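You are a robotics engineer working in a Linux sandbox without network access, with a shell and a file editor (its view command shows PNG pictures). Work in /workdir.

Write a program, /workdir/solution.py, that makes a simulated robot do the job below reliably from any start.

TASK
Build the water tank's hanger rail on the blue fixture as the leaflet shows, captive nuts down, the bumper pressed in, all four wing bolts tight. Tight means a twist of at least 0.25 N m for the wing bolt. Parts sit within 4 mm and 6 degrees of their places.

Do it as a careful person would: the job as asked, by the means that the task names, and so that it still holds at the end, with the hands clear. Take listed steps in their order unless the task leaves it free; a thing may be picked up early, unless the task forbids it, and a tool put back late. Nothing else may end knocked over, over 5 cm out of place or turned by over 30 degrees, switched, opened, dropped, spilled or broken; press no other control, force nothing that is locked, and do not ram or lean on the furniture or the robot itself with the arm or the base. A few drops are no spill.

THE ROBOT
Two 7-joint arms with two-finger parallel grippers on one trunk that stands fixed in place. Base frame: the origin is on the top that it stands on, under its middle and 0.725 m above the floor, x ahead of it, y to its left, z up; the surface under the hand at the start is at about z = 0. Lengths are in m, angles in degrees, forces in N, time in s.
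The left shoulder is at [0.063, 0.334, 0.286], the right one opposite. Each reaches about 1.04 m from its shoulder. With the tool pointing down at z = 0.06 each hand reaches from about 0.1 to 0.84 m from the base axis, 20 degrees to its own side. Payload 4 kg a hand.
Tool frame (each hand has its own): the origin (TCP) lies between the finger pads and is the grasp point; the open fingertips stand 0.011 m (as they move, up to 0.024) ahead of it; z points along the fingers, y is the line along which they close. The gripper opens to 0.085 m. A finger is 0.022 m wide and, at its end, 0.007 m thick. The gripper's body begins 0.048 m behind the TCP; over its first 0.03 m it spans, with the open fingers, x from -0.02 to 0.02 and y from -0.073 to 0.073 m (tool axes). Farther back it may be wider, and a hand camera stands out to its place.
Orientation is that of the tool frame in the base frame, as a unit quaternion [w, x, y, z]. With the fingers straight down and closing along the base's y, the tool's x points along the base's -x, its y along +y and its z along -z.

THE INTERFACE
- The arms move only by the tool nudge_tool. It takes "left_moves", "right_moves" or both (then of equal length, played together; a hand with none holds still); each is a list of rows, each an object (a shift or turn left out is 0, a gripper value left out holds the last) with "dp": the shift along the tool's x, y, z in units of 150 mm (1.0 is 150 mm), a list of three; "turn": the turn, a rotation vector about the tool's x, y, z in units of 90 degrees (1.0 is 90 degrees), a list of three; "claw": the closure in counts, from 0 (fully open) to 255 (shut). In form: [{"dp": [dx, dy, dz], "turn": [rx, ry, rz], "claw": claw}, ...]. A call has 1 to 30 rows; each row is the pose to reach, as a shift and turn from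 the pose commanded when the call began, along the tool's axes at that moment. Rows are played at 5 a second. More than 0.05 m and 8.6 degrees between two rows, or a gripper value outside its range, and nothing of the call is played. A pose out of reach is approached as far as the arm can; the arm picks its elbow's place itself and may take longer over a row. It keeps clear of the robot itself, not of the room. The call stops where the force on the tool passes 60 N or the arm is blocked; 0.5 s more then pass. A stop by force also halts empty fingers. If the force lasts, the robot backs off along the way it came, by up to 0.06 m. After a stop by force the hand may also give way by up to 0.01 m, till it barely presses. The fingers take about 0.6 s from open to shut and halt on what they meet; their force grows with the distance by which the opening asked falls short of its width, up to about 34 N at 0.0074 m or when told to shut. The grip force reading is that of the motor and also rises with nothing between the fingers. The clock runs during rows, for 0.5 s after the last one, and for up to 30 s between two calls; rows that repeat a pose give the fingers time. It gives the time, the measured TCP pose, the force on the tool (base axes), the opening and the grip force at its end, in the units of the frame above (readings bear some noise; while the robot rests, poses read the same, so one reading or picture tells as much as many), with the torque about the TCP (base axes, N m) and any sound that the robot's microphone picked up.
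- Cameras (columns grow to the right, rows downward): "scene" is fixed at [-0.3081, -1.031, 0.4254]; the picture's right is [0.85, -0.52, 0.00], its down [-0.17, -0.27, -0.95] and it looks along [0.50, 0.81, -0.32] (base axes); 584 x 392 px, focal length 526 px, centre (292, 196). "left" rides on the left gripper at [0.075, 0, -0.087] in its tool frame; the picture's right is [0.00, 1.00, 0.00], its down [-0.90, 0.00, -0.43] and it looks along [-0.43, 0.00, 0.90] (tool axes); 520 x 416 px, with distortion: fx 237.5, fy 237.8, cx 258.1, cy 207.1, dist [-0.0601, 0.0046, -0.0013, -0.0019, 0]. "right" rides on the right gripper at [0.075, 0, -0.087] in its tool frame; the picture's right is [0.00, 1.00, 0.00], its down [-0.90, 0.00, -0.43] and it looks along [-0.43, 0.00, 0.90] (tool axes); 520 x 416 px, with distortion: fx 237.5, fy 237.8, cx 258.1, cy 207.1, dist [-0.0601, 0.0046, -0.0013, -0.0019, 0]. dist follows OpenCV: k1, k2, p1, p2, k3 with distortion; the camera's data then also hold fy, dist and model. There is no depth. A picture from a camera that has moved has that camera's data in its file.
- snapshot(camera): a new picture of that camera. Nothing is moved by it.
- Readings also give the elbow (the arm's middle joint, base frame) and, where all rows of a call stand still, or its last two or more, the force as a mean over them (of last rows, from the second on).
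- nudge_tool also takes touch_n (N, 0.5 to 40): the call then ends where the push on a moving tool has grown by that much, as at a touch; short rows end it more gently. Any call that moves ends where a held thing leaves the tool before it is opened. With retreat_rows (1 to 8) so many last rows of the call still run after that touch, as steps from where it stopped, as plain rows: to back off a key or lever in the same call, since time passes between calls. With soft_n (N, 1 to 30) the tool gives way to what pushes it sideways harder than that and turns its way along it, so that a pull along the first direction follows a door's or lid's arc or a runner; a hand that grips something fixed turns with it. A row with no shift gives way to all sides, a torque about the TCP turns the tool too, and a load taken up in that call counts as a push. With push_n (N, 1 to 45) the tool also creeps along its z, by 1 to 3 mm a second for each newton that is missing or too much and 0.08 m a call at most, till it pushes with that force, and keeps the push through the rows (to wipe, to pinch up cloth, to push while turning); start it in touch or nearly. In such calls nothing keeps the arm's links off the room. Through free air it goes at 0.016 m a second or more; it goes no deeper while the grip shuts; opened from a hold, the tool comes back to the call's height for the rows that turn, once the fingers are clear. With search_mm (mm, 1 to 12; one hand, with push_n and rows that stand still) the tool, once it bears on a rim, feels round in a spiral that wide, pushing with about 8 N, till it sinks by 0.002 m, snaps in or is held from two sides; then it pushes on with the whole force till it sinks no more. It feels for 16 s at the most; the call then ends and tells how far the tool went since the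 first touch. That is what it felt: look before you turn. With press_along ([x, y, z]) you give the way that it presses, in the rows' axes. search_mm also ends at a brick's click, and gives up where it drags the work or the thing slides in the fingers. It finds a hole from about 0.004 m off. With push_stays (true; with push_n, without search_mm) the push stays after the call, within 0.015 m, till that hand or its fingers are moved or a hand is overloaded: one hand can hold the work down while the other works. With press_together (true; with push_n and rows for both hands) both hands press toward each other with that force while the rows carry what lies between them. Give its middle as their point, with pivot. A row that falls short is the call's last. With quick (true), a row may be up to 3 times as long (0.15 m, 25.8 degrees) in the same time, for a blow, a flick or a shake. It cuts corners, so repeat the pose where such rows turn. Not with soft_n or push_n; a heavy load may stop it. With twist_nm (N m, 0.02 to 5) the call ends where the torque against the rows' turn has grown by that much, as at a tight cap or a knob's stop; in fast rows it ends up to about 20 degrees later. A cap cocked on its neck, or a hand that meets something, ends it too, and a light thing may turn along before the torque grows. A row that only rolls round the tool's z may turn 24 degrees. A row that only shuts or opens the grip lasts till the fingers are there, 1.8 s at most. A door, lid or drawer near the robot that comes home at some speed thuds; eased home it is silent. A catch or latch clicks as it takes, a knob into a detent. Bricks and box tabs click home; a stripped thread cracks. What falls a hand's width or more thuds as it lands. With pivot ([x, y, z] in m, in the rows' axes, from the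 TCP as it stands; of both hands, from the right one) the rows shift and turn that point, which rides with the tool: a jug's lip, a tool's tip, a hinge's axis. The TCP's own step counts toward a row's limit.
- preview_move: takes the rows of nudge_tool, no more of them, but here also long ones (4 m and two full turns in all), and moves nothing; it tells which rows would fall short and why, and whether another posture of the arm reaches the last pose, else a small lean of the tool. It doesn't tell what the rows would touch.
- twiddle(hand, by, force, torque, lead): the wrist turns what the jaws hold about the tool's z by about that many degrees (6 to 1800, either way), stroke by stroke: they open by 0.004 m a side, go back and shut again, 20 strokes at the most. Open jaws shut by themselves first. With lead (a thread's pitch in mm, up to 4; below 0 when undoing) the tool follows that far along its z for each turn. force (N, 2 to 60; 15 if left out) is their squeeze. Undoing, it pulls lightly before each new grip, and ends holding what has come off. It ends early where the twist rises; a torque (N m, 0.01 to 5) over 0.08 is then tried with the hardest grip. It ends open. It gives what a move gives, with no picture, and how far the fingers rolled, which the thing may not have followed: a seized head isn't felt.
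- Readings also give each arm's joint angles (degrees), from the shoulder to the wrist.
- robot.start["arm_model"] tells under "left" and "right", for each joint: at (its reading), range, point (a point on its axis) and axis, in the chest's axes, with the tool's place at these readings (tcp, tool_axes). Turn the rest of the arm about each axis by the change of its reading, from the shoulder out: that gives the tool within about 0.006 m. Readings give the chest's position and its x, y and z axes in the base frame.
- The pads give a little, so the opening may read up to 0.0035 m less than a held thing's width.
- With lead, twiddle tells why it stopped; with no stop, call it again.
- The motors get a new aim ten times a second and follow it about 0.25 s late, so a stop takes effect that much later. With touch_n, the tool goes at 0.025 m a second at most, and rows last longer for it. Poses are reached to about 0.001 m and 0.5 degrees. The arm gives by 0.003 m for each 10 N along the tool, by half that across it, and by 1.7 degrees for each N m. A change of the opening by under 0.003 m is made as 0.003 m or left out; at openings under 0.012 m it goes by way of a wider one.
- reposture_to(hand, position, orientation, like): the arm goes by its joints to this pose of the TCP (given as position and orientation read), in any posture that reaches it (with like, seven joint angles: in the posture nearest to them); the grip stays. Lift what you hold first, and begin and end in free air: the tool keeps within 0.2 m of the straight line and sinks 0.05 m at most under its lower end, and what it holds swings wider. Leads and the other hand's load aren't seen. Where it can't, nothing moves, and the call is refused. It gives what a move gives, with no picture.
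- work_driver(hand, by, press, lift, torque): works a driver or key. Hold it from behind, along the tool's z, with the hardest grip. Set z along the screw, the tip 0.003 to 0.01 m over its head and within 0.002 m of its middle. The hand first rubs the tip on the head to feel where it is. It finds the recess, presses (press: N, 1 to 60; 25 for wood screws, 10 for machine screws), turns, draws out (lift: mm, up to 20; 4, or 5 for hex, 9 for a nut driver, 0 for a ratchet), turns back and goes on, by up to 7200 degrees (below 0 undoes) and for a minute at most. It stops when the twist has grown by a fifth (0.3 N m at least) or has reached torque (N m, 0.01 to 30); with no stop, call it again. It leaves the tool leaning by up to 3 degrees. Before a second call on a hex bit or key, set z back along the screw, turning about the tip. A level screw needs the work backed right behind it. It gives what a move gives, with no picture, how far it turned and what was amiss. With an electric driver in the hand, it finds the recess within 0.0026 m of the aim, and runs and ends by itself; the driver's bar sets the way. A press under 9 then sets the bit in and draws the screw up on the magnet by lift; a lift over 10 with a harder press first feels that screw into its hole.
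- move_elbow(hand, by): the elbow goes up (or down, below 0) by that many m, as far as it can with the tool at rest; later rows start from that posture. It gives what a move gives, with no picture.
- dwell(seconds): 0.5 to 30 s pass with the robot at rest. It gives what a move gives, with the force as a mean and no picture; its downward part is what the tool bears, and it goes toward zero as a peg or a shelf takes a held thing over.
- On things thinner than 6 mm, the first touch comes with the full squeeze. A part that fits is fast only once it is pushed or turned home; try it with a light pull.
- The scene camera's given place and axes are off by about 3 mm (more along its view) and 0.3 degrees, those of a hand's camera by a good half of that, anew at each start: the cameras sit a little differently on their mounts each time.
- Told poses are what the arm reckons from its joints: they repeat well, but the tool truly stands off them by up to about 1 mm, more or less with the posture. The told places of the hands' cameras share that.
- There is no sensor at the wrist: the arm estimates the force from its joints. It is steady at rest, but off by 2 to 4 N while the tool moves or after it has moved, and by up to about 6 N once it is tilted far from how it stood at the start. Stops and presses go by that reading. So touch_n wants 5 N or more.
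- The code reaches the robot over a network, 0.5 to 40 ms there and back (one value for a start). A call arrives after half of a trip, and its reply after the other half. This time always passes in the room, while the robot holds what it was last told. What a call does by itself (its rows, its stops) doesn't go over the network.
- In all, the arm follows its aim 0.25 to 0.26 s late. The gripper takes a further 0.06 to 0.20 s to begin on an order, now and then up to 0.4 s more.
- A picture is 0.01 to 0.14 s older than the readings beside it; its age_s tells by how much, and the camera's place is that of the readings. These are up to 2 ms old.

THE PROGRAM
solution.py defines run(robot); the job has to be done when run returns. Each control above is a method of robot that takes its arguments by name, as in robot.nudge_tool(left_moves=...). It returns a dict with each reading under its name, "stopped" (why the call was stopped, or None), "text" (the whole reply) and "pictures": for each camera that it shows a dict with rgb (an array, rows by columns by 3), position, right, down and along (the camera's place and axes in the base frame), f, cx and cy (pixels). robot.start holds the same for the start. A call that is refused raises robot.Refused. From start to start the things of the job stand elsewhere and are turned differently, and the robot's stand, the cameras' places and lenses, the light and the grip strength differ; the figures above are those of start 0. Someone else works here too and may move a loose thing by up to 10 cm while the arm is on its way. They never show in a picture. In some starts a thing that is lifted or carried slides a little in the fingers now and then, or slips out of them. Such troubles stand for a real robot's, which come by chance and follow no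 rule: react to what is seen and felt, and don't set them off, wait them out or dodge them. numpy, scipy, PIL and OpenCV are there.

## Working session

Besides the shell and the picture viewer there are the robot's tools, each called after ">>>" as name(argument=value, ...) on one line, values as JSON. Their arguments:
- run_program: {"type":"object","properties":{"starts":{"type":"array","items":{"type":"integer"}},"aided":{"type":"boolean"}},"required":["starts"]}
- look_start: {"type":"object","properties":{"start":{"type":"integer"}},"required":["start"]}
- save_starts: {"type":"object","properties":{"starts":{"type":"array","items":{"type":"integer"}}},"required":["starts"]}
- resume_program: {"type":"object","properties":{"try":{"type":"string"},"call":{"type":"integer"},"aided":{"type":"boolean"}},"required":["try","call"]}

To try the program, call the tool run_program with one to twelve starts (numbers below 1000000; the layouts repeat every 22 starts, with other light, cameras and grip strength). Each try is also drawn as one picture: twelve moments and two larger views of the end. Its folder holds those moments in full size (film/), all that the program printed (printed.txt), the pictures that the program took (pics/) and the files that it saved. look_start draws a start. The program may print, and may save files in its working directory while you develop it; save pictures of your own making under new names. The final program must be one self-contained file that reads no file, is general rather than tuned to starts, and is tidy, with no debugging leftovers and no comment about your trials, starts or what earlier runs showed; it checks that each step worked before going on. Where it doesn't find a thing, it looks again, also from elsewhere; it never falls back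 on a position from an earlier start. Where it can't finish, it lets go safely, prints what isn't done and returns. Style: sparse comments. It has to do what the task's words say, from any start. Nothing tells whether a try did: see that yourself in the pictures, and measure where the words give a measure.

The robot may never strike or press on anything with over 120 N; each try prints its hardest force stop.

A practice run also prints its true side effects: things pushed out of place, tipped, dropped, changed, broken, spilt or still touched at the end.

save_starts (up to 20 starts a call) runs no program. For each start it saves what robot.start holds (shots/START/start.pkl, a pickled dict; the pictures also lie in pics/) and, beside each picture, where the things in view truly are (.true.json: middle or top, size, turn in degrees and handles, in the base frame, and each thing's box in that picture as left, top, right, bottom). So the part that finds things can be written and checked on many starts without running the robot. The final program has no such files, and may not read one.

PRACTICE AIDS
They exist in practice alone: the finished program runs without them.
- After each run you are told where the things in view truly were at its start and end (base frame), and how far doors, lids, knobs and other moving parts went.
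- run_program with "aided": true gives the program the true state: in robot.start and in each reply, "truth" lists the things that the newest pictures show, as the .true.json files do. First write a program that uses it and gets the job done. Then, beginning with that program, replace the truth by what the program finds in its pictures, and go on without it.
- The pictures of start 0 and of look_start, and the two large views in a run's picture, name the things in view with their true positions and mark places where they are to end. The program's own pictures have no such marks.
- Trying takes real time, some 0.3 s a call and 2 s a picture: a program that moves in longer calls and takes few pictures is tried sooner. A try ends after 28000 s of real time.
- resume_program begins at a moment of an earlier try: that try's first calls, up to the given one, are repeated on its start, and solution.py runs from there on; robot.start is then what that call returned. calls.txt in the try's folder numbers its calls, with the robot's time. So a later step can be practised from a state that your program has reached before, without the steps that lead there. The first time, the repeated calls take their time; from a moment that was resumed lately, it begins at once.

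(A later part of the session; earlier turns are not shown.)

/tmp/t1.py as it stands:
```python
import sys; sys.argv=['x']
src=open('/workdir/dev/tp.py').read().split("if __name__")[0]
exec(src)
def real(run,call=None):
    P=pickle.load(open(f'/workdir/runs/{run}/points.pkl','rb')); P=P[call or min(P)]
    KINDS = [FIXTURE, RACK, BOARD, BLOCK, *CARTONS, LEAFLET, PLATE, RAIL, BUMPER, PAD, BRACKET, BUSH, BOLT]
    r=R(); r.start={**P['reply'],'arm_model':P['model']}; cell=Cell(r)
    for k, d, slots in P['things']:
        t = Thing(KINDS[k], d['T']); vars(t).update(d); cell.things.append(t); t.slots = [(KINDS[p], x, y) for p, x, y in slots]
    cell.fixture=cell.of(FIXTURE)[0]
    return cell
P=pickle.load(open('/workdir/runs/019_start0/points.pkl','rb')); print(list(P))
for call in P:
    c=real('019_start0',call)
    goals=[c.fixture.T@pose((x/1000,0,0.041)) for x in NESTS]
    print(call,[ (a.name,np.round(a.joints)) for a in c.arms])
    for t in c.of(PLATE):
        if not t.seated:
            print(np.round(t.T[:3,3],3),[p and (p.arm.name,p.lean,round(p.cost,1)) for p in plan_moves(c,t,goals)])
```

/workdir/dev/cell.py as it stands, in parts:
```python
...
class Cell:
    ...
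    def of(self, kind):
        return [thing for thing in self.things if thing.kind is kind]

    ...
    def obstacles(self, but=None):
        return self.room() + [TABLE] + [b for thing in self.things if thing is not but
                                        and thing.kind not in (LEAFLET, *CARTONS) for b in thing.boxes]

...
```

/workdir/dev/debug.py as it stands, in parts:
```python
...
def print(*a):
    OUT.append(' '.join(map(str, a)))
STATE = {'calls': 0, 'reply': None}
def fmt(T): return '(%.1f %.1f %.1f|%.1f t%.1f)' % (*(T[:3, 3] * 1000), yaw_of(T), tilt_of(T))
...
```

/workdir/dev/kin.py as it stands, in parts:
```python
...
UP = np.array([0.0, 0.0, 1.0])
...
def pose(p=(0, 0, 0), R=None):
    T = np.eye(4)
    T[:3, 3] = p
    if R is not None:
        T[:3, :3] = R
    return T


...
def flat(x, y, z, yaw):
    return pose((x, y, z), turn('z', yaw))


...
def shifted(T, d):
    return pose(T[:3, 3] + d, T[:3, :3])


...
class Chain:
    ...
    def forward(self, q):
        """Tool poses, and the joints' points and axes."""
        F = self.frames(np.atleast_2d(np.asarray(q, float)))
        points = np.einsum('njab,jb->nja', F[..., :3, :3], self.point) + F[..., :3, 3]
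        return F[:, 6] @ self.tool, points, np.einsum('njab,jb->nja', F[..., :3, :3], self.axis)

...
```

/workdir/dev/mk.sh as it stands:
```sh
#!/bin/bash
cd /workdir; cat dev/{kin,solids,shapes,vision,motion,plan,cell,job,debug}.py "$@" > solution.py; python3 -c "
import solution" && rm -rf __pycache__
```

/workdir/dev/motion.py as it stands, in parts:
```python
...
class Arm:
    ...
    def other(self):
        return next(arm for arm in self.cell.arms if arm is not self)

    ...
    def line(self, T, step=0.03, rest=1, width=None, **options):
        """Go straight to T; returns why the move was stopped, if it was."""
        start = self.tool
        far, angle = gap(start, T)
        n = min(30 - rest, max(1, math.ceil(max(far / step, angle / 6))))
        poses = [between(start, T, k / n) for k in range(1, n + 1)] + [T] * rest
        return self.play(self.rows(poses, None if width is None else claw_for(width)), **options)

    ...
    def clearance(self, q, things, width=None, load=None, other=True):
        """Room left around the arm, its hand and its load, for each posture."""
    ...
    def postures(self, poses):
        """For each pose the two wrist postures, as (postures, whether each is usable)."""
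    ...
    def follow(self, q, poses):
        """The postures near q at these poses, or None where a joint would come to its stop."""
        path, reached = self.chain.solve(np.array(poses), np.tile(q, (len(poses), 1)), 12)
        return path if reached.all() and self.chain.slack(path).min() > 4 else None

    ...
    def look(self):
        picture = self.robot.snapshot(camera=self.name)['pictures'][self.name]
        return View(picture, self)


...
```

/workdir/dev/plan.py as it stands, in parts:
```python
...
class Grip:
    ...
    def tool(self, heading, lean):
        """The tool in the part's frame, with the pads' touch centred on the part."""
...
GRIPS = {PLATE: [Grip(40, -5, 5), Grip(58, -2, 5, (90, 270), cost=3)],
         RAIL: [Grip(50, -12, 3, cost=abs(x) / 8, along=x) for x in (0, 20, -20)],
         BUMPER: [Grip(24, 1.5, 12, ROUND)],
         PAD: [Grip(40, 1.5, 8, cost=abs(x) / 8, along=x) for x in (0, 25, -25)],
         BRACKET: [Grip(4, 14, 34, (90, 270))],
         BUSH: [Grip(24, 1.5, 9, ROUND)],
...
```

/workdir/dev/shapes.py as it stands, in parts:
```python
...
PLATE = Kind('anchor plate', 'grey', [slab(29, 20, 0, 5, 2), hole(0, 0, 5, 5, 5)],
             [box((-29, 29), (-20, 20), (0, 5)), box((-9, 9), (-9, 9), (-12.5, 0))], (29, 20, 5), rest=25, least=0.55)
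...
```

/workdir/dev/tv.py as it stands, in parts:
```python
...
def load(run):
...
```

```bash
cd /workdir; cat >> /tmp/t1.py <<'E'
print('-----')
for call in (47,69):
    c=real('019_start0',call); arm=c.arms[0]
    print(arm.other.chain.forward(arm.other.joints)[1][0].round(3).tolist())
    g=c.fixture.T@pose((-0.135,0,0.041)); th=[t for t in c.of(PLATE) if not t.seated][0]
    ob=c.obstacles(th)
    for lean in (0,12,-12,22,-22,30,-30):
        for yaw in (0,180):
            T=g@flat(0,0,0,yaw)@GRIPS[PLATE][0].tool(0,lean)
            q,u=arm.postures([T])
            for j in (0,1):
                if u[0,j]:
                    path=arm.follow(q[0,j],[shifted(T,z*UP) for z in (0,0.015,0.04,0.08,0.12)])
                    print(call,lean,yaw,j,q[0,j].round(),None if path is None else (arm.clearance(path,ob,0.049,[],False)*1000).round(1))
E
python3 /tmp/t1.py | sed -n '/-----/,$p'
```

```text
-----
[[0.06, -0.33, 0.158], [0.057, -0.334, 0.286], [0.069, -0.353, 0.495], [0.09, -0.361, 0.705], [0.217, -0.455, 0.569], [0.28, -0.506, 0.501], [0.21, -0.506, 0.349]]
47 0 0 0 [  77.   62.   -0.   48.    0.   69. -167.] [ 6.5 11.  17.2 13.7  2.8]
47 0 180 0 [77. 62. -0. 48.  0. 69. 13.] [ 6.5 11.  17.2 13.7  2.8]
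47 12 180 0 [75. 54. -0. 70. -4. 45. 17.] [ 2.6 10.9 17.3 13.2  4.3]
47 -12 0 0 [  75.   54.   -0.   70.   -4.   45. -163.] [ 2.6 10.9 17.3 13.2  4.3]
47 22 180 0 [ 74.  49.  -0.  83. -13.  27.  27.] [-1.6 10.8 18.3 19.2  9.6]
47 -22 0 0 [  74.   49.   -0.   83.  -13.   27. -153.] [-1.6 10.8 18.3 19.2  9.6]
47 30 180 0 [ 73.  47.  -0.  93. -38.  14.  52.] [-5.   9.6 20.  20.  15.3]
47 -30 0 0 [  73.   47.   -0.   93.  -38.   14. -128.] [-5.   9.6 20.  20.  15.3]
[[0.06, -0.33, 0.158], [0.064, -0.333, 0.286], [0.114, -0.28, 0.483], [0.153, -0.219, 0.681], [0.188, -0.144, 0.49], [0.208, -0.107, 0.393], [0.209, -0.17, 0.237]]
69 0 0 0 [  77.   62.   -0.   48.    0.   69. -167.] [ 6.5 11.  13.1  7.1 -4.7]
69 0 180 0 [77. 62. -0. 48.  0. 69. 13.] [ 6.5 11.  13.1  7.1 -4.7]
69 12 180 0 [75. 54. -0. 70. -4. 45. 17.] [ 2.6 10.9 13.2  6.4 -3.3]
69 -12 0 0 [  75.   54.   -0.   70.   -4.   45. -163.] [ 2.6 10.9 13.2  6.4 -3.3]
69 22 180 0 [ 74.  49.  -0.  83. -13.  27.  27.] [-1.6 10.8 13.2 12.7  2.3]
69 -22 0 0 [  74.   49.   -0.   83.  -13.   27. -153.] [-1.6 10.8 14.2 12.7  2.3]
69 30 180 0 [ 73.  47.  -0.  93. -38.  14.  52.] [-5.   9.6 15.4 15.5  8.4]
69 -30 0 0 [  73.   47.   -0.   93.  -38.   14. -128.] [-5.   9.6 15.9 18.4  8.4]
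```

```bash
cd /workdir; grep -nE "c(20[5-9]|21[0-9]|22[0-9]|23[0-1]) " runs/019_start2/out.txt | cut -c1-230; cat /tmp/x.py; echo; cat runs/022_start2/out.txt | cut -c1-250 | head -40
```

```text
202:  c205 t441 nudge r {'push_n': 12, 'search_mm': 4} p[209.9, 300.6, 73.6] f[-6.0, -12.0, 12.0] m[-0.25, 0.22, 0.25] w38.4 g32  the right tool went since the first touch: [-0.0002, -0.0004, -0.0008]
203:* [c205 p50] searched -0.0007
204:  c206 t443 nudge r  p[210.0, 300.6, 73.5] f[-1.0, 1.0, 1.0] m[-0.16, 0.22, 0.08] w48.5 g0  
205:  c207 t444 nudge r  p[214.1, 303.3, 113.4] f[0.0, 1.0, -0.0] m[-0.01, 0.17, -0.09] w48.8 g0  
206:* [c207 p50] TROUBLE the right hand fell short: None
208:* [c207 p50] plan pad left lean -12 grip 40 from (301.7 436.5 0.0|113.4 t0.0) to (209.7 124.7 49.0|-90.0 t0.0) cost 1.8
209:  c208 t445 nudge r  p[213.5, 303.5, 142.5] f[-0.0, -0.0, -0.0] m[0.01, 0.08, -0.02] w48.8 g0  
210:  c209 t448 repos r  p[505.7, -128.2, 240.5] f[0.0, 2.0, 1.0] m[-0.3, 0.21, 0.02] w48.8 g0  
211:  c210 t451 repos r  p[319.5, -480.6, 305.7] f[0.0, 2.0, 0.0] m[-0.38, 0.14, 0.02] w48.8 g0  
212:  c211 t452 nudge l  p[162.2, 611.7, 306.1] f[-1.0, -2.0, -0.0] m[0.27, -0.17, -0.03] w56.8 g0  
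213:  c212 t454 repos l  p[300.7, 438.5, 145.7] f[-1.0, -2.0, 0.0] m[0.25, -0.01, 0.06] w56.8 g0  
214:  c213 t455 nudge l  p[300.9, 439.8, 71.5] f[-2.0, -2.0, 1.0] m[0.34, -0.38, 0.23] w56.8 g0  
215:* [c214 p51] refit pad (302.7 437.1 0.0|113.3 t0.0) d(1.0 0.6 0.0|0.0 0.0 -0.1) met 0.99 n140 truth-est[-0.7 -0.1 0.0 y-0]
216:  c215 t456 nudge l  p[300.9, 438.9, 47.6] f[-2.0, -3.0, 2.0] m[0.38, -0.17, 0.17] w56.8 g0  
217:  c216 t458 nudge l {'touch_n': 10} p[302.3, 438.9, 27.0] f[-1.0, -3.0, 2.0] m[0.37, -0.1, 0.05] w56.8 g0  
218:* [c217 p52] refit pad (302.6 437.3 0.0|113.3 t0.0) d(-0.1 0.2 0.0|0.0 0.0 0.0) met 0.96 n102 truth-est[-0.6 -0.3 0.0 y-0]
219:  c218 t460 nudge l  p[302.6, 438.9, 27.4] f[-2.0, -2.0, 4.0] m[0.16, -0.04, -0.05] w38.4 g31  
220:* [c219 p53] held pad d(1.0 -0.9 -2.1|-1.3 -0.5 -0.0) met 0.90 truth-est[-0.3 0.4 -0.0 y0]
221:  c220 t461 nudge l  p[302.6, 438.8, 72.3] f[-3.0, -2.0, -2.0] m[0.02, -0.47, 0.03] w38.4 g31  
222:  c221 t462 nudge l  p[302.9, 438.7, 147.5] f[0.0, -2.0, -2.0] m[0.23, -0.05, 0.16] w38.4 g31  
223:  c222 t467 repos l  p[209.4, 122.3, 194.4] f[0.0, -1.0, -1.0] m[0.32, -0.12, -0.07] w38.4 g32  
224:  c223 t468 nudge l  p[209.5, 123.9, 121.9] f[-2.0, -0.0, 0.0] m[-0.14, -0.39, 0.02] w38.4 g31  
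225:* [c224 p54] held pad d(-0.1 1.7 -2.1|2.0 0.0 0.0) met 0.88 truth-est[0.5 -0.3 -0.5 y-0]
226:  c225 t469 nudge l  p[210.0, 122.5, 99.9] f[-2.0, -1.0, -1.0] m[0.17, -0.36, 0.06] w38.4 g32  
227:  c226 t472 nudge l {'touch_n': 8} p[209.8, 123.3, 76.6] f[-1.0, -2.0, 1.0] m[0.29, -0.17, 0.06] w38.4 g32 STOP stopped in row 15 (left hand): the force on the tool changed by as much as was asked 
228:* [c226 p54] short 0.0002
229:  c227 t473 nudge l  p[209.8, 123.4, 76.4] f[-2.0, -2.0, -1.0] m[0.36, -0.55, -0.04] w48.8 g0  
230:  c228 t475 nudge l  p[209.7, 123.4, 121.3] f[-2.0, -3.0, -2.0] m[0.42, -0.53, -0.04] w48.8 g0  
231:* [c229 p55] refit pad (209.9 124.8 51.1|-89.2 t1.7) d(0.1 0.2 2.1|1.7 -0.3 0.8) met 1.00 n135 truth-est[0.2 0.3 -0.1 y0]
233:* [c229 p55] plan pad right lean 30 grip 40 from (209.8 304.7 49.0|90.0 t0.0) to (209.8 304.7 49.0|90.0 t0.0) cost 3.0
234:  c230 t476 nudge l  p[209.6, 123.2, 141.5] f[-1.0, 0.0, -1.0] m[0.04, -0.36, -0.1] w48.8 g0  
235:  c231 t479 repos l  p[345.6, 372.3, 218.1] f[-1.0, -2.0, -2.0] m[0.36, -0.27, -0.11] w48.8 g0  
RESUME = ('019_start2', 207)
def resumed(cell):
    L, R = cell.arms
    def show(what):
        L.look()
        print('*', what, fmt(L.tool), sorted({(t['name'][:9], tuple(t['centre']), t['tilt']) for t in STATE['truth'] if abs(t['centre'][0] - 0.21) < 0.02 and t['centre'][1] > 0}))
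    for k in range(2):
        cell.reply = cell.robot.dwell(seconds=0.6); show('dwell')
    L.jaws(0.049); show('open')
    for k in range(12):
        L.jaws(0); show('shut')
        L.jaws(0.049); show('open')

* dwell (211.7 123.5 77.7|-89.7 t167.9) [('channel r', (0.21, 0.215, 0.045), 5), ('rubber bu', (0.209, 0.215, 0.059), 5), ('rubber pa', (0.21, 0.125, 0.057), 4), ('rubber pa', (0.21, 0.305, 0.06), 5), ('welded an', (0.21, 0.08, 0.037), 0)]
* dwell (210.0 122.6 77.2|-90.4 t168.0) [('channel r', (0.21, 0.215, 0.045), 3), ('rubber bu', (0.21, 0.215, 0.059), 3), ('rubber pa', (0.21, 0.124, 0.055), 3), ('rubber pa', (0.21, 0.305, 0.06), 3), ('welded an', (0.21, 0.081, 0.038), 2)]
  c212 t476 nudge l  p[209.8, 123.5, 76.1] f[-2.0, -4.0, -0.0] m[0.65, -0.28, 0.06] w48.8 g0  
* open (209.8 123.5 76.1|-90.4 t168.0) [('channel r', (0.21, 0.215, 0.045), 2), ('rubber bu', (0.21, 0.215, 0.059), 2), ('rubber pa', (0.21, 0.124, 0.055), 2), ('rubber pa', (0.211, 0.305, 0.06), 2), ('welded an', (0.21, 0.081, 0.037), 0)]
  c214 t477 nudge l  p[210.0, 123.0, 76.4] f[-1.0, -3.0, -1.0] m[0.54, -0.23, 0.01] w38.4 g31  
* shut (210.0 123.0 76.4|-90.4 t168.0) [('channel r', (0.21, 0.215, 0.045), 2), ('rubber bu', (0.21, 0.215, 0.059), 2), ('rubber pa', (0.21, 0.125, 0.055), 2), ('rubber pa', (0.211, 0.305, 0.06), 2), ('welded an', (0.21, 0.081, 0.037), 0)]
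  c216 t478 nudge l  p[210.0, 123.0, 76.3] f[-1.0, -3.0, -1.0] m[0.5, -0.25, 0.01] w48.8 g0  
* open (210.0 123.0 76.3|-90.4 t168.0) [('channel r', (0.21, 0.215, 0.045), 2), ('rubber bu', (0.21, 0.215, 0.059), 2), ('rubber pa', (0.21, 0.125, 0.055), 2), ('rubber pa', (0.211, 0.305, 0.06), 2), ('welded an', (0.21, 0.081, 0.037), 0)]
  c218 t480 nudge l  p[210.0, 123.1, 76.6] f[-1.0, -3.0, -1.0] m[0.48, -0.21, 0.0] w38.4 g31  
* shut (210.0 123.1 76.6|-90.4 t168.0) [('channel r', (0.21, 0.215, 0.045), 2), ('rubber bu', (0.21, 0.215, 0.059), 2), ('rubber pa', (0.21, 0.125, 0.055), 2), ('rubber pa', (0.211, 0.305, 0.06), 2), ('welded an', (0.21, 0.081, 0.037), 0)]
  c220 t481 nudge l  p[210.0, 123.0, 76.5] f[-1.0, -3.0, -1.0] m[0.5, -0.19, 0.07] w48.8 g0  
* open (210.0 123.0 76.5|-90.4 t168.0) [('channel r', (0.21, 0.215, 0.045), 2), ('rubber bu', (0.21, 0.215, 0.059), 2), ('rubber pa', (0.21, 0.125, 0.055), 2), ('rubber pa', (0.211, 0.305, 0.06), 2), ('welded an', (0.21, 0.081, 0.037), 0)]
  c222 t482 nudge l  p[210.0, 123.0, 76.5] f[-1.0, -3.0, -1.0] m[0.38, -0.24, 0.04] w38.4 g32  
* shut (210.0 123.0 76.5|-90.5 t168.1) [('channel r', (0.21, 0.215, 0.045), 2), ('rubber bu', (0.21, 0.215, 0.059), 2), ('rubber pa', (0.21, 0.125, 0.055), 2), ('rubber pa', (0.21, 0.305, 0.06), 2), ('welded an', (0.21, 0.081, 0.037), 0)]
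  c224 t483 nudge l  p[210.0, 123.0, 76.5] f[-1.0, -3.0, -1.0] m[0.36, -0.26, 0.05] w48.8 g0  
* open (210.0 123.0 76.5|-90.4 t168.0) [('channel r', (0.21, 0.215, 0.045), 2), ('rubber bu', (0.21, 0.215, 0.059), 2), ('rubber pa', (0.21, 0.125, 0.055), 2), ('rubber pa', (0.211, 0.305, 0.06), 2), ('welded an', (0.21, 0.081, 0.037), 0)]
  c226 t485 nudge l  p[210.0, 122.9, 76.7] f[-1.0, -3.0, -1.0] m[0.31, -0.24, 0.06] w38.4 g31  
* shut (210.0 122.9 76.7|-90.4 t168.0) [('channel r', (0.21, 0.215, 0.045), 2), ('rubber bu', (0.21, 0.215, 0.059), 2), ('rubber pa', (0.21, 0.125, 0.055), 2), ('rubber pa', (0.211, 0.305, 0.06), 2), ('welded an', (0.21, 0.081, 0.037), 0)]
  c228 t486 nudge l  p[210.0, 122.9, 76.7] f[-1.0, -3.0, -1.0] m[0.38, -0.28, 0.04] w48.8 g0  
* open (210.0 122.9 76.7|-90.5 t168.1) [('channel r', (0.21, 0.215, 0.045), 2), ('rubber bu', (0.21, 0.215, 0.059), 2), ('rubber pa', (0.21, 0.125, 0.055), 2), ('rubber pa', (0.211, 0.305, 0.06), 2), ('welded an', (0.21, 0.081, 0.037), 0)]
  c230 t487 nudge l  p[210.1, 122.8, 76.8] f[-1.0, -3.0, -1.0] m[0.4, -0.25, 0.04] w38.4 g31  
* shut (210.1 122.8 76.8|-90.5 t168.0) [('channel r', (0.21, 0.215, 0.045), 2), ('rubber bu', (0.21, 0.215, 0.059), 2), ('rubber pa', (0.21, 0.125, 0.055), 2), ('rubber pa', (0.211, 0.305, 0.06), 2), ('welded an', (0.21, 0.081, 0.037), 0)]
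  c232 t488 nudge l  p[210.1, 122.8, 76.7] f[-1.0, -3.0, -1.0] m[0.38, -0.25, 0.04] w48.8 g0  
* open (210.1 122.8 76.7|-90.5 t168.1) [('channel r', (0.21, 0.215, 0.045), 2), ('rubber bu', (0.21, 0.215, 0.059), 2), ('rubber pa', (0.21, 0.125, 0.055), 2), ('rubber pa', (0.211, 0.305, 0.06), 2), ('welded an', (0.21, 0.081, 0.037), 0)]
  c234 t490 nudge l  p[210.1, 122.7, 76.9] f[-1.0, -3.0, 0.0] m[0.47, -0.22, 0.03] w38.4 g32  
* shut (210.1 122.7 76.9|-90.5 t168.0) [('channel r', (0.21, 0.215, 0.045), 2), ('rubber bu', (0.21, 0.215, 0.059), 2), ('rubber pa', (0.21, 0.124, 0.055), 2), ('rubber pa', (0.211, 0.305, 0.06), 2), ('welded an', (0.21, 0.081, 0.037), 0)]
  c236 t491 nudge l  p[210.1, 122.7, 76.9] f[-1.0, -3.0, -1.0] m[0.4, -0.25, 0.03] w48.8 g0  
* open (210.1 122.7 76.9|-90.5 t168.0) [('channel r', (0.21, 0.215, 0.045), 2), ('rubber bu', (0.21, 0.215, 0.059), 2), ('rubber pa', (0.21, 0.125, 0.055), 2), ('rubber pa', (0.211, 0.305, 0.06), 2), ('welded an', (0.21, 0.081, 0.037), 0)]
  c238 t492 nudge l  p[210.0, 122.9, 77.1] f[-1.0, -3.0, -0.0] m[0.42, -0.33, 0.05] w38.4 g31  
* shut (210.0 122.9 77.1|-90.5 t168.1) [('channel r', (0.21, 0.215, 0.045), 2), ('rubber bu', (0.21, 0.215, 0.059), 2), ('rubber pa', (0.21, 0.125, 0.055), 2), ('rubber pa', (0.211, 0.305, 0.06), 2), ('welded an', (0.21, 0.081, 0.037), 0)]
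  c240 t493 nudge l  p[209.8, 123.0, 76.0] f[-1.0, -4.0, 0.0] m[0.52, -0.31, -0.02] w48.8 g0  
* open (209.8 123.0 76.0|-90.5 t168.1) [('channel r', (0.21, 0.215, 0.045), 2), ('rubber bu', (0.21, 0.215, 0.059), 2), ('rubber pa', (0.21, 0.125, 0.055), 2), ('rubber pa', (0.211, 0.305, 0.06), 2), ('welded an', (0.21, 0.081, 0.037), 0)]
  c242 t495 nudge l  p[209.9, 122.8, 77.1] f[-1.0, -2.0, 3.0] m[0.34, -0.15, 0.03] w38.4 g32  
* shut (209.9 122.8 77.1|-90.5 t168.1) [('channel r', (0.21, 0.215, 0.045), 2), ('rubber bu', (0.21, 0.215, 0.059), 2), ('rubber pa', (0.21, 0.125, 0.055), 2), ('rubber pa', (0.211, 0.305, 0.06), 2), ('welded an', (0.21, 0.081, 0.037), 0)]
  c244 t496 nudge l  p[209.9, 122.8, 76.8] f[-1.0, -3.0, -1.0] m[0.41, -0.18, 0.05] w48.8 g0  
* open (209.9 122.8 76.8|-90.5 t168.1) [('channel r', (0.21, 0.215, 0.045), 2), ('rubber bu', (0.21, 0.214, 0.059), 2), ('rubber pa', (0.21, 0.125, 0.055), 2), ('rubber pa', (0.211, 0.305, 0.06), 2), ('welded an', (0.21, 0.081, 0.037), 0)]
  c246 t498 nudge l  p[209.9, 122.7, 76.9] f[-0.0, -2.0, 1.0] m[0.34, -0.21, 0.08] w38.4 g32  
* shut (209.9 122.7 76.9|-90.5 t168.1) [('channel r', (0.21, 0.215, 0.045), 2), ('rubber bu', (0.21, 0.214, 0.059), 2), ('rubber pa', (0.21, 0.125, 0.055), 2), ('rubber pa', (0.211, 0.305, 0.06), 2), ('welded an', (0.21, 0.081, 0.037), 0)]
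  c248 t499 nudge l  p[209.9, 122.8, 76.8] f[-0.0, -3.0, -1.0] m[0.41, -0.13, 0.11] w48.8 g0  
* open (209.9 122.8 76.8|-90.5 t168.1) [('channel r', (0.21, 0.215, 0.045), 2), ('rubber bu', (0.21, 0.214, 0.059), 2), ('rubber pa', (0.21, 0.125, 0.055), 2), ('rubber pa', (0.211, 0.305, 0.06), 2), ('welded an', (0.21, 0.081, 0.037), 0)]
```

```bash
cd /workdir; grep -E "^\* " runs/019_start1/out.txt | grep -E "bush|TROUBLE|bolt|short|searched" | tail -62 | cut -c1-200
```

```text
* [c63 p17] short -0.0000
* [c83 p22] short 0.0000
* [c104 p27] short -0.0001
* [c125 p32] short 0.0013
* [c148 p37] short -0.0000
* [c168 p42] short 0.0012
* [c169 p42] searched 0.0012
* [c191 p47] short -0.0006
* [c212 p52] short -0.0002
* [c234 p57] short -0.0002
* [c247 p61] TROUBLE a bracket slipped from the fingers
* [c255 p63] TROUBLE a bracket is no longer where it was
* [c275 p68] short 0.0004
* [c278 p69] plan bush right lean -12 grip 24 from (143.1 -145.1 30.0|71.8 t0.0) to (210.1 349.4 61.0|-15.0 t0.0) cost 1.8
* [c282 p70] refit bush (143.9 -145.5 30.0|71.8 t0.0) d(0.8 -0.3 0.0|0.0 0.0 0.0) met 0.87 n66 truth-est[0.1 0.5 0.5 y0]
* [c285 p71] refit bush (144.2 -145.4 30.0|71.8 t0.0) d(0.3 0.0 0.0|0.0 0.0 -0.0) met 0.75 n62 truth-est[-0.2 0.4 0.5 y0]
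* [c287 p72] held bush d(0.3 -0.5 -0.4|-0.1 0.1 0.0) met 0.67 truth-est[0.3 0.1 0.5 y0]
* [c292 p73] held bush d(-0.1 -0.3 -1.4|-0.5 -0.9 0.0) met 0.65 truth-est[0.3 -0.2 -0.5 y8]
* [c294 p73] short -0.0000
* [c297 p74] refit bush (210.0 349.5 60.0|-15.0 t0.8) d(-0.0 0.1 -1.0|0.8 0.2 0.0) met 0.94 n66 truth-est[-0.0 0.5 1.5 y8]
* [c297 p74] plan bush right lean -12 grip 24 from (160.0 -93.8 30.0|71.8 t0.0) to (210.0 259.4 61.0|15.0 t0.0) cost 1.4
* [c302 p75] refit bush (160.9 -93.8 30.0|71.8 t0.0) d(0.9 0.0 0.0|0.0 0.0 0.0) met 0.85 n69 truth-est[0.1 -0.2 0.5 y0]
* [c305 p76] refit bush (161.0 -94.2 30.0|71.8 t0.0) d(0.1 -0.4 0.0|0.0 0.0 -0.0) met 0.73 n65 truth-est[0.0 0.2 0.5 y0]
* [c307 p77] held bush d(-0.1 -0.5 -0.7|-0.1 0.1 0.0) met 0.72 truth-est[0.8 0.4 0.5 y-1]
* [c312 p78] held bush d(0.0 -0.4 -1.0|-0.1 -0.5 0.0) met 0.55 truth-est[0.9 0.1 -0.4 y-1]
* [c314 p78] short -0.0005
* [c317 p79] refit bush (209.7 259.7 59.6|15.0 t0.6) d(-0.3 0.2 -1.4|0.2 0.6 -0.0) met 0.93 n69 truth-est[1.3 0.3 1.9 y-8]
* [c317 p79] plan bush left lean 0 grip 24 from (126.2 -196.4 30.0|71.8 t0.0) to (209.8 79.4 61.0|90.0 t0.0) cost 1.2
* [c325 p80] refit bush (126.0 -196.7 30.0|71.8 t0.0) d(-0.2 -0.3 0.0|0.0 0.0 0.0) met 0.91 n66 truth-est[1.0 0.7 0.5 y0]
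* [c328 p81] refit bush (126.3 -196.5 30.0|71.8 t0.0) d(0.3 0.2 0.0|0.0 0.0 -0.0) met 0.80 n58 truth-est[0.7 0.5 0.5 y0]
* [c330 p82] held bush d(-0.6 -0.1 -0.6|0.3 -0.2 0.0) met 0.91 truth-est[-0.1 0.4 0.5 y0]
* [c335 p83] held bush d(-0.3 -0.4 -1.0|-0.4 0.1 0.0) met 0.72 truth-est[-0.0 0.8 1.0 y5]
* [c337 p83] short -0.0005
* [c340 p84] refit bush (209.4 78.8 60.0|90.0 t0.1) d(-0.4 -0.6 -1.0|0.1 0.1 0.0) met 0.94 n66 truth-est[0.6 1.2 1.5 y6]
* [c340 p84] plan bush right lean 0 grip 24 from (176.9 -42.5 30.0|71.8 t0.0) to (209.9 169.4 61.0|45.0 t0.0) cost 0.8
* [c347 p85] refit bush (177.6 -42.3 30.0|71.8 t0.0) d(0.7 0.2 0.0|0.0 0.0 0.0) met 0.96 n67 truth-est[0.4 0.3 0.5 y0]
* [c350 p86] refit bush (178.1 -42.4 30.0|71.8 t0.0) d(0.4 -0.0 0.0|0.0 0.0 -0.0) met 0.74 n62 truth-est[-0.1 0.4 0.5 y0]
* [c352 p87] held bush d(0.4 -0.5 -0.7|-0.9 0.3 -0.0) met 0.70 truth-est[-0.2 0.1 0.5 y0]
* [c357 p88] held bush d(-0.4 -0.9 -0.8|-0.0 0.0 0.0) met 0.73 truth-est[0.1 -0.8 -0.2 y0]
* [c359 p88] short 0.0003
* [c362 p89] refit bush (210.1 168.6 59.6|45.0 t0.6) d(0.2 -0.8 -1.4|0.4 -0.4 0.0) met 0.93 n59 truth-est[-0.1 1.4 1.9 y0]
* [c362 p89] plan wing bolt right lean -12 grip 4 from (202.0 -164.5 41.0|71.8 t0.0) to (210.1 349.4 78.0|-30.0 t0.0) cost 1.5
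* [c367 p90] refit wing bolt (201.9 -166.7 41.0|72.2 t0.0) d(-0.1 -2.2 0.0|0.0 0.0 0.4) met 0.79 n99 truth-est[1.1 2.7 0.0 y-0]
* [c370 p91] refit wing bolt (202.3 -166.9 41.0|71.8 t0.0) d(0.4 -0.2 0.0|0.0 0.0 -0.4) met 0.69 n94 truth-est[0.7 2.9 0.0 y0]
* [c372 p92] held wing bolt d(0.4 0.5 -0.7|-0.4 0.1 -0.0) met 0.53 truth-est[0.8 2.9 0.0 y0]
* [c377 p93] held wing bolt d(1.6 -0.8 -0.9|-0.4 -0.7 -0.0) met 0.72 truth-est[2.3 -1.6 -0.1 y-0]
* [c379 p93] short 0.0260
* [c380 p93] searched -0.0008
* [c383 p94] refit wing bolt (209.4 349.4 78.3|-30.0 t1.6) d(-0.7 -0.1 0.3|-0.3 -1.6 0.1) met 0.80 n99 truth-est[1.4 -0.4 -0.3 y-0]
* [c383 p94] plan wing bolt left lean 0 grip 4 from (185.1 -215.8 41.0|71.8 t0.0) to (209.8 79.4 78.0|75.0 t0.0) cost 1.4
* [c390 p95] refit wing bolt (184.1 -218.1 41.0|71.4 t0.0) d(-1.0 -2.3 0.0|0.0 0.0 -0.4) met 0.68 n99 truth-est[1.9 2.1 0.0 y1]
* [c393 p96] refit wing bolt (184.4 -217.0 41.0|71.2 t0.0) d(0.3 1.1 0.0|0.0 0.0 -0.2) met 0.65 n92 truth-est[1.6 1.0 0.0 y1]
* [c395 p97] held wing bolt d(-0.2 -0.0 0.0|0.1 -0.0 0.0) met 0.78 truth-est[0.1 1.2 -0.0 y-0]
* [c400 p98] held wing bolt d(-0.4 0.0 -0.4|-2.7 0.7 0.0) met 0.56 truth-est[-0.2 1.2 0.3 y-0]
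* [c401 p98] TROUBLE the left hand fell short: None
```

```bash
cd /workdir; cat > /tmp/t2.py <<'E'
import pickle,sys
L=pickle.load(open(f'/workdir/runs/{sys.argv[1]}/log.pkl','rb'))
last={}
for i,l in enumerate(L):
    o=[]
    for t in l['truth'] or []:
        c=t['centre']
        if abs(c[0]-0.21)<0.03 and c[2]<0.09 and 'fixture' not in t['name'] and abs(abs(c[1])-0.2)<0.16:
            k=(t['name'].split()[-1],round((c[1]-(0.215 if c[1]>0.01 else -0.185))/0.045))
            v=(round(c[0]*1000),round(c[1]*1000),round(c[2]*1000),t['tilt'])
            if k not in last or max(abs(a-b) for a,b in zip(v,last[k]))>1: o.append((k,v))
            last[k]=v
    if o: print('p%d c%d'%(i,l['call']),o)
E
python3 /tmp/t2.py 019_start1; echo; python3 /tmp/t2.py 019_start2;  grep -nE "c(35[5-9]|36[0-2]) " runs/019_start1/out.txt | cut -c1-200;  grep -nE "c(37[6-9]|38[0-3]) " runs/019_start1/out.txt | cut -c1-200
```

```text
p0 c3 [(('bolt', 3), (236, -62, 36, 0)), (('bolt', 2), (220, -113, 36, 0)), (('bolt', 0), (203, -164, 36, 0))]
p4 c16 [(('bolt', -1), (186, -216, 36, 0))]
p17 c61 [(('plate', 3), (209, 350, 86, 0))]
p18 c66 [(('plate', 3), (210, 349, 37, 0))]
p22 c81 [(('plate', 1), (209, 259, 86, 0))]
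p23 c86 [(('plate', 1), (210, 259, 37, 0))]
p27 c102 [(('plate', -1), (209, 170, 86, 0))]
p28 c107 [(('plate', -1), (210, 171, 37, 0))]
p32 c123 [(('plate', -3), (210, 81, 84, 0))]
p33 c128 [(('plate', -3), (210, 80, 37, 0))]
p37 c146 [(('rail', 0), (210, 216, 85, 0))]
p38 c151 [(('rail', 0), (210, 216, 40, 0))]
p43 c172 [(('rail', 0), (211, 214, 40, 0))]
p48 c194 [(('pad', 2), (210, 304, 53, 0))]
p53 c215 [(('pad', -2), (210, 124, 53, 0))]
p58 c237 [(('bracket', 2), (211, 304, 74, 0))]
p69 c278 [(('bracket', -2), (210, 125, 74, 0))]
p74 c297 [(('bush', 3), (210, 350, 61, 0))]
p79 c317 [(('bush', 1), (211, 260, 61, 0))]
p80 c325 [(('bumper', 0), (211, 214, 55, 0))]
p84 c340 [(('bush', -3), (210, 80, 61, 0))]
p89 c362 [(('bush', -1), (210, 170, 61, 0)), (('bush', 1), (209, 260, 61, 0)), (('bush', -3), (212, 79, 69, 60))]
p94 c383 [(('plate', 3), (211, 349, 37, 0)), (('bush', -3), (212, 80, 68, 58)), (('bolt', 3), (211, 349, 73, 0))]
p95 c390 [(('bolt', 3), (236, -62, 36, 0)), (('bolt', 3), (211, 349, 73, 0))]
p96 c393 [(('bolt', 3), (236, -62, 36, 0)), (('bolt', 3), (211, 349, 73, 0))]
p97 c395 [(('bolt', 3), (236, -62, 36, 0)), (('bolt', 3), (211, 349, 73, 0))]
p98 c400 [(('bolt', 3), (236, -62, 36, 0)), (('bolt', 3), (211, 349, 73, 0))]

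p0 c3 [(('bolt', 3), (221, -67, 36, 0)), (('bolt', 1), (219, -121, 36, 0)), (('bolt', 0), (218, -175, 36, 0))]
p14 c51 [(('bolt', -1), (216, -229, 36, 0))]
p17 c61 [(('plate', 3), (208, 351, 85, 0))]
p18 c66 [(('plate', 3), (210, 351, 37, 0))]
p22 c81 [(('plate', 1), (209, 260, 86, 0))]
p23 c86 [(('plate', 1), (211, 260, 37, 0))]
p27 c102 [(('plate', -1), (209, 170, 86, 0))]
p28 c107 [(('plate', -1), (210, 170, 37, 0))]
p32 c123 [(('plate', -3), (211, 80, 86, 0))]
p33 c128 [(('plate', -3), (210, 80, 37, 0))]
p40 c161 [(('rail', 0), (210, 216, 85, 0))]
p41 c166 [(('rail', 0), (210, 216, 40, 0))]
p46 c187 [(('rail', 0), (211, 214, 40, 0))]
p51 c214 [(('pad', 2), (210, 306, 53, 0))]
p55 c229 [(('plate', 3), (213, 351, 46, 2)), (('rail', 0), (210, 215, 45, 2)), (('pad', -2), (210, 125, 55, 2)), (('pad', 2), (210, 305, 60, 2))]
374:  c355 t639 repos r  p[209.3, 169.6, 206.5] f[-1.0, 0.0, -1.0] m[0.0, -0.29, -0.02] w23.9 g39  
375:  c356 t640 nudge r  p[210.0, 169.7, 132.1] f[0.0, 2.0, 1.0] m[-0.26, -0.08, 0.13] w23.9 g39  
376:* [c357 p88] held bush d(-0.4 -0.9 -0.8|-0.0 0.0 0.0) met 0.73 truth-est[0.1 -0.8 -0.2 y0]
377:  c358 t642 nudge r  p[210.4, 169.7, 102.4] f[0.0, 1.0, 1.0] m[-0.01, -0.15, 0.1] w23.9 g39  
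378:  c359 t644 nudge r {'touch_n': 8} p[210.1, 169.7, 87.7] f[-0.0, 1.0, 2.0] m[-0.01, -0.09, 0.04] w23.9 g38 STOP stopped in row 11 (right hand): the force on the tool changed by as much as was aske
379:* [c359 p88] short 0.0003
380:  c360 t645 nudge r  p[210.3, 169.9, 87.4] f[1.0, 1.0, 1.0] m[-0.11, -0.09, 0.09] w32.9 g0  
381:  c361 t647 nudge r  p[210.2, 170.0, 132.4] f[-0.0, 0.0, 0.0] m[0.0, -0.16, 0.04] w32.9 g0  
382:* [c362 p89] refit bush (210.1 168.6 59.6|45.0 t0.6) d(0.2 -0.8 -1.4|0.4 -0.4 0.0) met 0.93 n59 truth-est[-0.1 1.4 1.9 y0]
384:* [c362 p89] plan wing bolt right lean -12 grip 4 from (202.0 -164.5 41.0|71.8 t0.0) to (210.1 349.4 78.0|-30.0 t0.0) cost 1.5
398:  c376 t668 nudge r  p[212.7, 347.5, 166.7] f[-1.0, 0.0, -2.0] m[-0.01, -0.09, 0.07] w4.4 g35  
399:* [c377 p93] held wing bolt d(1.6 -0.8 -0.9|-0.4 -0.7 -0.0) met 0.72 truth-est[2.3 -1.6 -0.1 y-0]
400:  c378 t669 nudge r  p[213.6, 347.8, 150.0] f[-0.0, 0.0, -1.0] m[-0.02, -0.17, 0.04] w4.4 g36  
401:  c379 t671 nudge r {'touch_n': 8} p[213.1, 348.3, 144.6] f[1.0, 1.0, 0.0] m[-0.13, 0.15, 0.11] w4.4 g36 STOP stopped in row 6 (right hand): the force on the tool changed by as much as was asked 
402:* [c379 p93] short 0.0260
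403:  c380 t686 nudge r {'push_n': 12, 'search_mm': 4} p[211.5, 348.3, 117.8] f[-0.0, 4.0, 0.0] m[-0.16, -0.22, 0.09] w4.4 g36 STOP stopped in row 3 (right hand): it sank and bears again, or is held f
404:* [c380 p93] searched -0.0008
405:  c381 t687 nudge r  p[211.4, 347.3, 118.3] f[0.0, 0.0, -0.0] m[-0.06, -0.1, -0.04] w14.0 g0  
406:  c382 t688 nudge r  p[211.6, 347.8, 162.5] f[0.0, 1.0, -1.0] m[-0.13, -0.08, 0.05] w14.0 g0  
407:* [c383 p94] refit wing bolt (209.4 349.4 78.3|-30.0 t1.6) d(-0.7 -0.1 0.3|-0.3 -1.6 0.1) met 0.80 n99 truth-est[1.4 -0.4 -0.3 y-0]
409:* [c383 p94] plan wing bolt left lean 0 grip 4 from (185.1 -215.8 41.0|71.8 t0.0) to (209.8 79.4 78.0|75.0 t0.0) cost 1.4
```

```bash
cd /workdir; cat > /tmp/x.py <<'E'
RESUME = ('019_start1', 340)
def resumed(cell):
    L, R = cell.arms
    def show(what):
        R.look()
        print('*', what, fmt(R.tool), np.round(R.force), sorted({(t['name'].split()[-1], tuple(t['centre']), t['tilt']) for t in STATE['truth'] if abs(t['centre'][0] - 0.21) < 0.02 and 0.05 < t['centre'][1] < 0.2}))
    show('start')
    for k in range(3):
        cell.reply = cell.robot.dwell(seconds=0.5); show('dwell')
E
dev/mk.sh /tmp/x.py; sed -n 355,365p runs/019_start1/calls.txt
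```

```text
355 639.0 s reposture_to
356 640.3 s nudge_tool
357 640.3 s snapshot
358 641.5 s nudge_tool
359 644.3 s nudge_tool
360 645.2 s nudge_tool
361 646.7 s nudge_tool
362 646.8 s snapshot
363 648.7 s nudge_tool
364 649.4 s nudge_tool
365 652.3 s reposture_to
```

>>> resume_program(try="019_start1", call=359, aided=true)

```text
start 1: the program ran to its end; ended at 648 s after 7 calls; force stops 0; side effects: th bush0 is still touched; picture: runs/023_start1/film.png
truly, at the start (base frame, m): welded anchor plate middle [0.157, 0.634, 0.021], turned -116.0 degrees; welded anchor plate middle [0.118, 0.553, 0.021], turned -116.0 degrees; welded anchor plate middle [0.229, 0.598, 0.021], turned -116.0 degrees; channel rail middle [0.355, 0.246, 0.009], turned -88.0 degrees; rubber pad middle [0.321, 0.529, 0.004], turned -102.0 degrees; strap bracket middle [0.328, -0.036, 0.017], turned -97.0 degrees; rubber pad middle [0.42, 0.565, 0.004], turned -85.0 degrees; strap bracket middle [0.427, -0.111, 0.017], turned -108.0 degrees; flanged bush middle [0.178, -0.042, 0.03], turned -108.0 degrees; flanged bush middle [0.161, -0.094, 0.03], turned -108.0 degrees; flanged bush middle [0.144, -0.145, 0.03], turned -108.0 degrees; flanged bush middle [0.127, -0.196, 0.03], turned -108.0 degrees; wing bolt middle [0.236, -0.062, 0.036], turned -108.0 degrees; wing bolt middle [0.22, -0.113, 0.036], turned -108.0 degrees; wing bolt middle [0.203, -0.164, 0.036], turned -108.0 degrees; wing bolt middle [0.186, -0.216, 0.036], turned -108.0 degrees
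truly, at the end (base frame, m): welded anchor plate middle [0.21, 0.08, 0.037], turned 91.0 degrees; channel rail middle [0.21, 0.214, 0.04], turned -90.0 degrees; rubber pad middle [0.209, 0.124, 0.053], turned 90.0 degrees; strap bracket middle [0.21, 0.124, 0.074], turned -90.0 degrees; rubber pad middle [0.209, 0.304, 0.053], turned 90.0 degrees; strap bracket middle [0.209, 0.304, 0.074], turned 90.0 degrees; flanged bush middle [0.21, 0.17, 0.061], turned -135.0 degrees; flanged bush middle [0.209, 0.26, 0.061], turned -173.0 degrees; flanged bush middle [0.209, 0.349, 0.061], turned 172.0 degrees; flanged bush middle [0.212, 0.079, 0.069], turned -78.0 degrees; wing bolt middle [0.236, -0.062, 0.036], turned -108.0 degrees; wing bolt middle [0.219, -0.113, 0.036], turned -108.0 degrees; wing bolt middle [0.203, -0.164, 0.036], turned -108.0 degrees; wing bolt middle [0.186, -0.216, 0.036], turned -108.0 degrees; rubber bumper middle [0.21, 0.214, 0.055], turned -125.0 degrees; parts board middle [0.173, 0.576, 0.012], turned -116.0 degrees
```

```bash
cd /workdir; cat runs/023_start1/out.txt | cut -c1-400
```

```text
* start (210.0 169.8 87.7|44.9 t179.9) [-0.  1.  2.] [('bracket', (0.21, 0.124, 0.074), 0), ('bush', (0.21, 0.082, 0.072), 36), ('bush', (0.21, 0.17, 0.062), 1), ('pad', (0.209, 0.124, 0.053), 0), ('plate', (0.209, 0.17, 0.037), 0), ('plate', (0.21, 0.08, 0.037), 0)]
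* dwell (210.2 170.0 87.2|44.9 t179.9) [1. 1. 1.] [('bracket', (0.21, 0.124, 0.074), 0), ('bush', (0.21, 0.17, 0.061), 1), ('bush', (0.212, 0.079, 0.069), 60), ('pad', (0.209, 0.124, 0.053), 0), ('plate', (0.209, 0.17, 0.037), 0), ('plate', (0.21, 0.08, 0.037), 0)]
* dwell (210.2 170.0 87.2|44.9 t179.9) [1. 1. 1.] [('bracket', (0.21, 0.124, 0.074), 0), ('bush', (0.21, 0.17, 0.061), 1), ('bush', (0.212, 0.079, 0.069), 60), ('pad', (0.209, 0.124, 0.053), 0), ('plate', (0.209, 0.17, 0.037), 0), ('plate', (0.21, 0.08, 0.037), 0)]
* dwell (210.2 170.0 87.2|44.9 t179.9) [1. 1. 1.] [('bracket', (0.21, 0.124, 0.074), 0), ('bush', (0.21, 0.17, 0.061), 1), ('bush', (0.212, 0.079, 0.069), 60), ('pad', (0.209, 0.124, 0.053), 0), ('plate', (0.209, 0.17, 0.037), 0), ('plate', (0.21, 0.08, 0.037), 0)]
```

```bash
cd /workdir; cat > /tmp/x.py <<'E'
RESUME = ('019_start1', 340)
def resumed(cell):
    L, R = cell.arms
    last = {}
    def show(what):
        R.look()
        o = []
        for t in STATE['truth']:
            c = t['centre']
            if abs(c[0] - 0.21) < 0.03 and 0.05 < c[1] < 0.38:
                k = (t['name'].split()[-1], round((c[1] - 0.215) / 0.045)); v = (round(c[0]*1000), round(c[1]*1000), round(c[2]*1000), t['tilt'])
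                if k not in last or max(abs(a - b) for a, b in zip(v, last[k])) > 1: o.append((k, v))
                last[k] = v
        print('*', what, fmt(R.tool), o)
    show('start')
    top = R.tool
    rng = np.random.default_rng(1)
    for k in range(40):
        T = shifted(top, np.r_[rng.normal(0, 0.0004, 2), 0])
        R.line(shifted(T, -0.008 * UP), rest=0)
        R.line(shifted(T, -0.019 * UP), step=0.002, touch_n=8)
        cell.reply = cell.robot.dwell(seconds=0.5)
        show('touch %d' % k)
E
dev/mk.sh /tmp/x.py
```

```text
(no output)
```

>>> resume_program(try="019_start1", call=358, aided=true)

```text
start 1: the program ran to its end; ended at 785 s after 161 calls; force stops 1, the hardest at 101 N; side effects: th bracket0 is still touched; th bush0 is still touched; picture: runs/024_start1/film.png
truly, at the start (base frame, m): welded anchor plate middle [0.157, 0.634, 0.021], turned -116.0 degrees; welded anchor plate middle [0.118, 0.553, 0.021], turned -116.0 degrees; welded anchor plate middle [0.229, 0.598, 0.021], turned -116.0 degrees; channel rail middle [0.355, 0.246, 0.009], turned -88.0 degrees; rubber pad middle [0.321, 0.529, 0.004], turned -102.0 degrees; strap bracket middle [0.328, -0.036, 0.017], turned -97.0 degrees; rubber pad middle [0.42, 0.565, 0.004], turned -85.0 degrees; strap bracket middle [0.427, -0.111, 0.017], turned -108.0 degrees; flanged bush middle [0.178, -0.042, 0.03], turned -108.0 degrees; flanged bush middle [0.161, -0.094, 0.03], turned -108.0 degrees; flanged bush middle [0.144, -0.145, 0.03], turned -108.0 degrees; flanged bush middle [0.127, -0.196, 0.03], turned -108.0 degrees; wing bolt middle [0.236, -0.062, 0.036], turned -108.0 degrees; wing bolt middle [0.22, -0.113, 0.036], turned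 -108.0 degrees; wing bolt middle [0.203, -0.164, 0.036], turned -108.0 degrees; wing bolt middle [0.186, -0.216, 0.036], turned -108.0 degrees
truly, at the end (base frame, m): welded anchor plate middle [0.209, 0.079, 0.037], turned 90.0 degrees; welded anchor plate middle [0.21, 0.259, 0.037], turned 91.0 degrees; channel rail middle [0.21, 0.215, 0.04], turned -90.0 degrees; rubber pad middle [0.209, 0.124, 0.053], turned 89.0 degrees; strap bracket middle [0.21, 0.125, 0.074], turned -88.0 degrees; rubber pad middle [0.209, 0.305, 0.053], turned 90.0 degrees; strap bracket middle [0.28, 0.32, 0.048], turned 146.0 degrees; flanged bush middle [0.212, 0.171, 0.071], turned -111.0 degrees; flanged bush middle [0.272, 0.272, 0.01], turned 116.0 degrees; flanged bush middle [0.44, 0.152, 0.015], turned 96.0 degrees; wing bolt middle [0.236, -0.062, 0.036], turned -108.0 degrees; wing bolt middle [0.219, -0.113, 0.036], turned -108.0 degrees; wing bolt middle [0.203, -0.164, 0.036], turned -108.0 degrees; wing bolt middle [0.186, -0.216, 0.036], turned -108.0 degrees; rubber bumper middle [0.098, 0.181, 0.012], turned -76.0 degrees; parts board middle [0.173, 0.576, 0.012], turned -116.0 degrees
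```

```bash
cd /workdir; grep '^\*' runs/024_start1/out.txt | cut -c1-300
```

```text
* start (210.2 169.6 102.2|44.9 t179.9) [(('plate', -1), (210, 171, 37, 0)), (('plate', 3), (210, 349, 37, 0)), (('plate', -3), (210, 80, 37, 0)), (('rail', 0), (211, 214, 40, 0)), (('pad', -2), (210, 124, 53, 0)), (('bracket', -2), (210, 125, 74, 0)), (('pad', 2), (210, 304, 53, 0)), (('bracket', 2
* touch 0 (210.5 170.1 92.1|44.9 t179.9) [(('bush', -1), (210, 170, 65, 0))]
* touch 1 (210.4 169.1 87.3|44.9 t179.9) [(('bush', -1), (210, 169, 61, 0))]
* touch 2 (210.7 170.4 87.1|44.9 t179.9) []
* touch 3 (209.6 170.2 87.1|44.9 t179.9) []
* touch 4 (210.6 170.6 87.4|44.9 t179.9) [(('bush', -1), (210, 170, 65, 3)), (('bush', 1), (208, 259, 64, 15)), (('bush', 3), (212, 349, 61, 0))]
* touch 5 (210.7 171.0 84.9|44.9 t180.0) [(('bush', -1), (210, 170, 63, 3))]
* touch 6 (210.1 169.1 92.1|44.9 t179.7) [(('bush', -1), (210, 168, 70, 4))]
* touch 7 (210.0 170.4 84.8|44.9 t179.9) [(('bush', -1), (210, 169, 63, 4))]
* touch 8 (209.8 170.0 84.9|44.9 t179.6) []
* touch 9 (210.0 169.4 92.1|44.9 t179.7) [(('bush', -1), (209, 168, 70, 8))]
* touch 10 (210.2 170.5 85.0|44.9 t179.7) [(('bush', -1), (209, 169, 63, 8))]
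* touch 11 (210.9 170.6 84.8|44.9 t180.0) [(('bush', -1), (210, 169, 63, 6))]
* touch 12 (208.9 168.9 92.3|44.9 t179.7) [(('bush', -1), (208, 168, 71, 8))]
* touch 13 (210.4 170.6 84.9|44.9 t179.9) [(('bush', -1), (209, 169, 64, 8))]
* touch 14 (210.1 170.8 84.8|44.9 t179.5) [(('bush', -1), (209, 170, 64, 6))]
* touch 15 (211.0 170.4 84.8|45.0 t179.8) [(('bush', 1), (208, 259, 61, 0))]
* touch 16 (209.9 170.6 84.9|44.5 t179.7) [(('plate', 1), (210, 259, 37, 0)), (('bush', -1), (210, 170, 65, 2))]
* touch 17 (210.2 169.9 84.9|45.0 t179.9) []
* touch 18 (210.3 169.1 84.7|45.0 t180.0) []
* touch 19 (210.3 170.3 84.8|45.0 t180.0) []
* touch 20 (209.5 169.5 84.9|44.9 t180.0) []
* touch 21 (210.1 170.0 84.8|44.9 t179.6) []
* touch 22 (210.1 170.3 84.8|45.0 t180.0) []
* touch 23 (210.4 169.9 85.0|45.0 t180.0) []
* touch 24 (210.2 170.4 85.0|45.0 t180.0) []
* touch 25 (210.4 169.9 84.8|45.0 t180.0) []
* touch 26 (211.1 169.9 85.0|44.9 t179.4) []
* touch 27 (210.7 169.7 84.9|44.9 t179.8) []
* touch 28 (211.1 169.8 85.0|44.8 t179.8) []
* touch 29 (210.0 169.9 84.9|44.8 t179.8) []
* touch 30 (209.9 170.5 84.9|45.2 t179.9) []
* touch 31 (210.0 169.9 85.1|44.7 t179.9) []
* touch 32 (211.0 169.7 84.8|45.2 t179.9) []
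* touch 33 (211.0 169.3 85.4|44.7 t179.8) [(('plate', 3), (209, 349, 37, 0)), (('bush', -1), (212, 170, 71, 23))]
* touch 34 (209.4 170.4 84.9|45.2 t179.9) [(('bush', -1), (210, 171, 71, 23))]
* touch 35 (210.7 169.8 84.8|44.7 t179.9) [(('bush', -1), (212, 170, 71, 23))]
* touch 36 (210.4 169.7 84.9|45.2 t179.9) []
* touch 37 (210.6 170.7 85.0|44.7 t179.7) []
* touch 38 (210.2 169.2 85.0|45.2 t180.0) []
* touch 39 (210.8 170.3 85.0|45.2 t179.5) []
```

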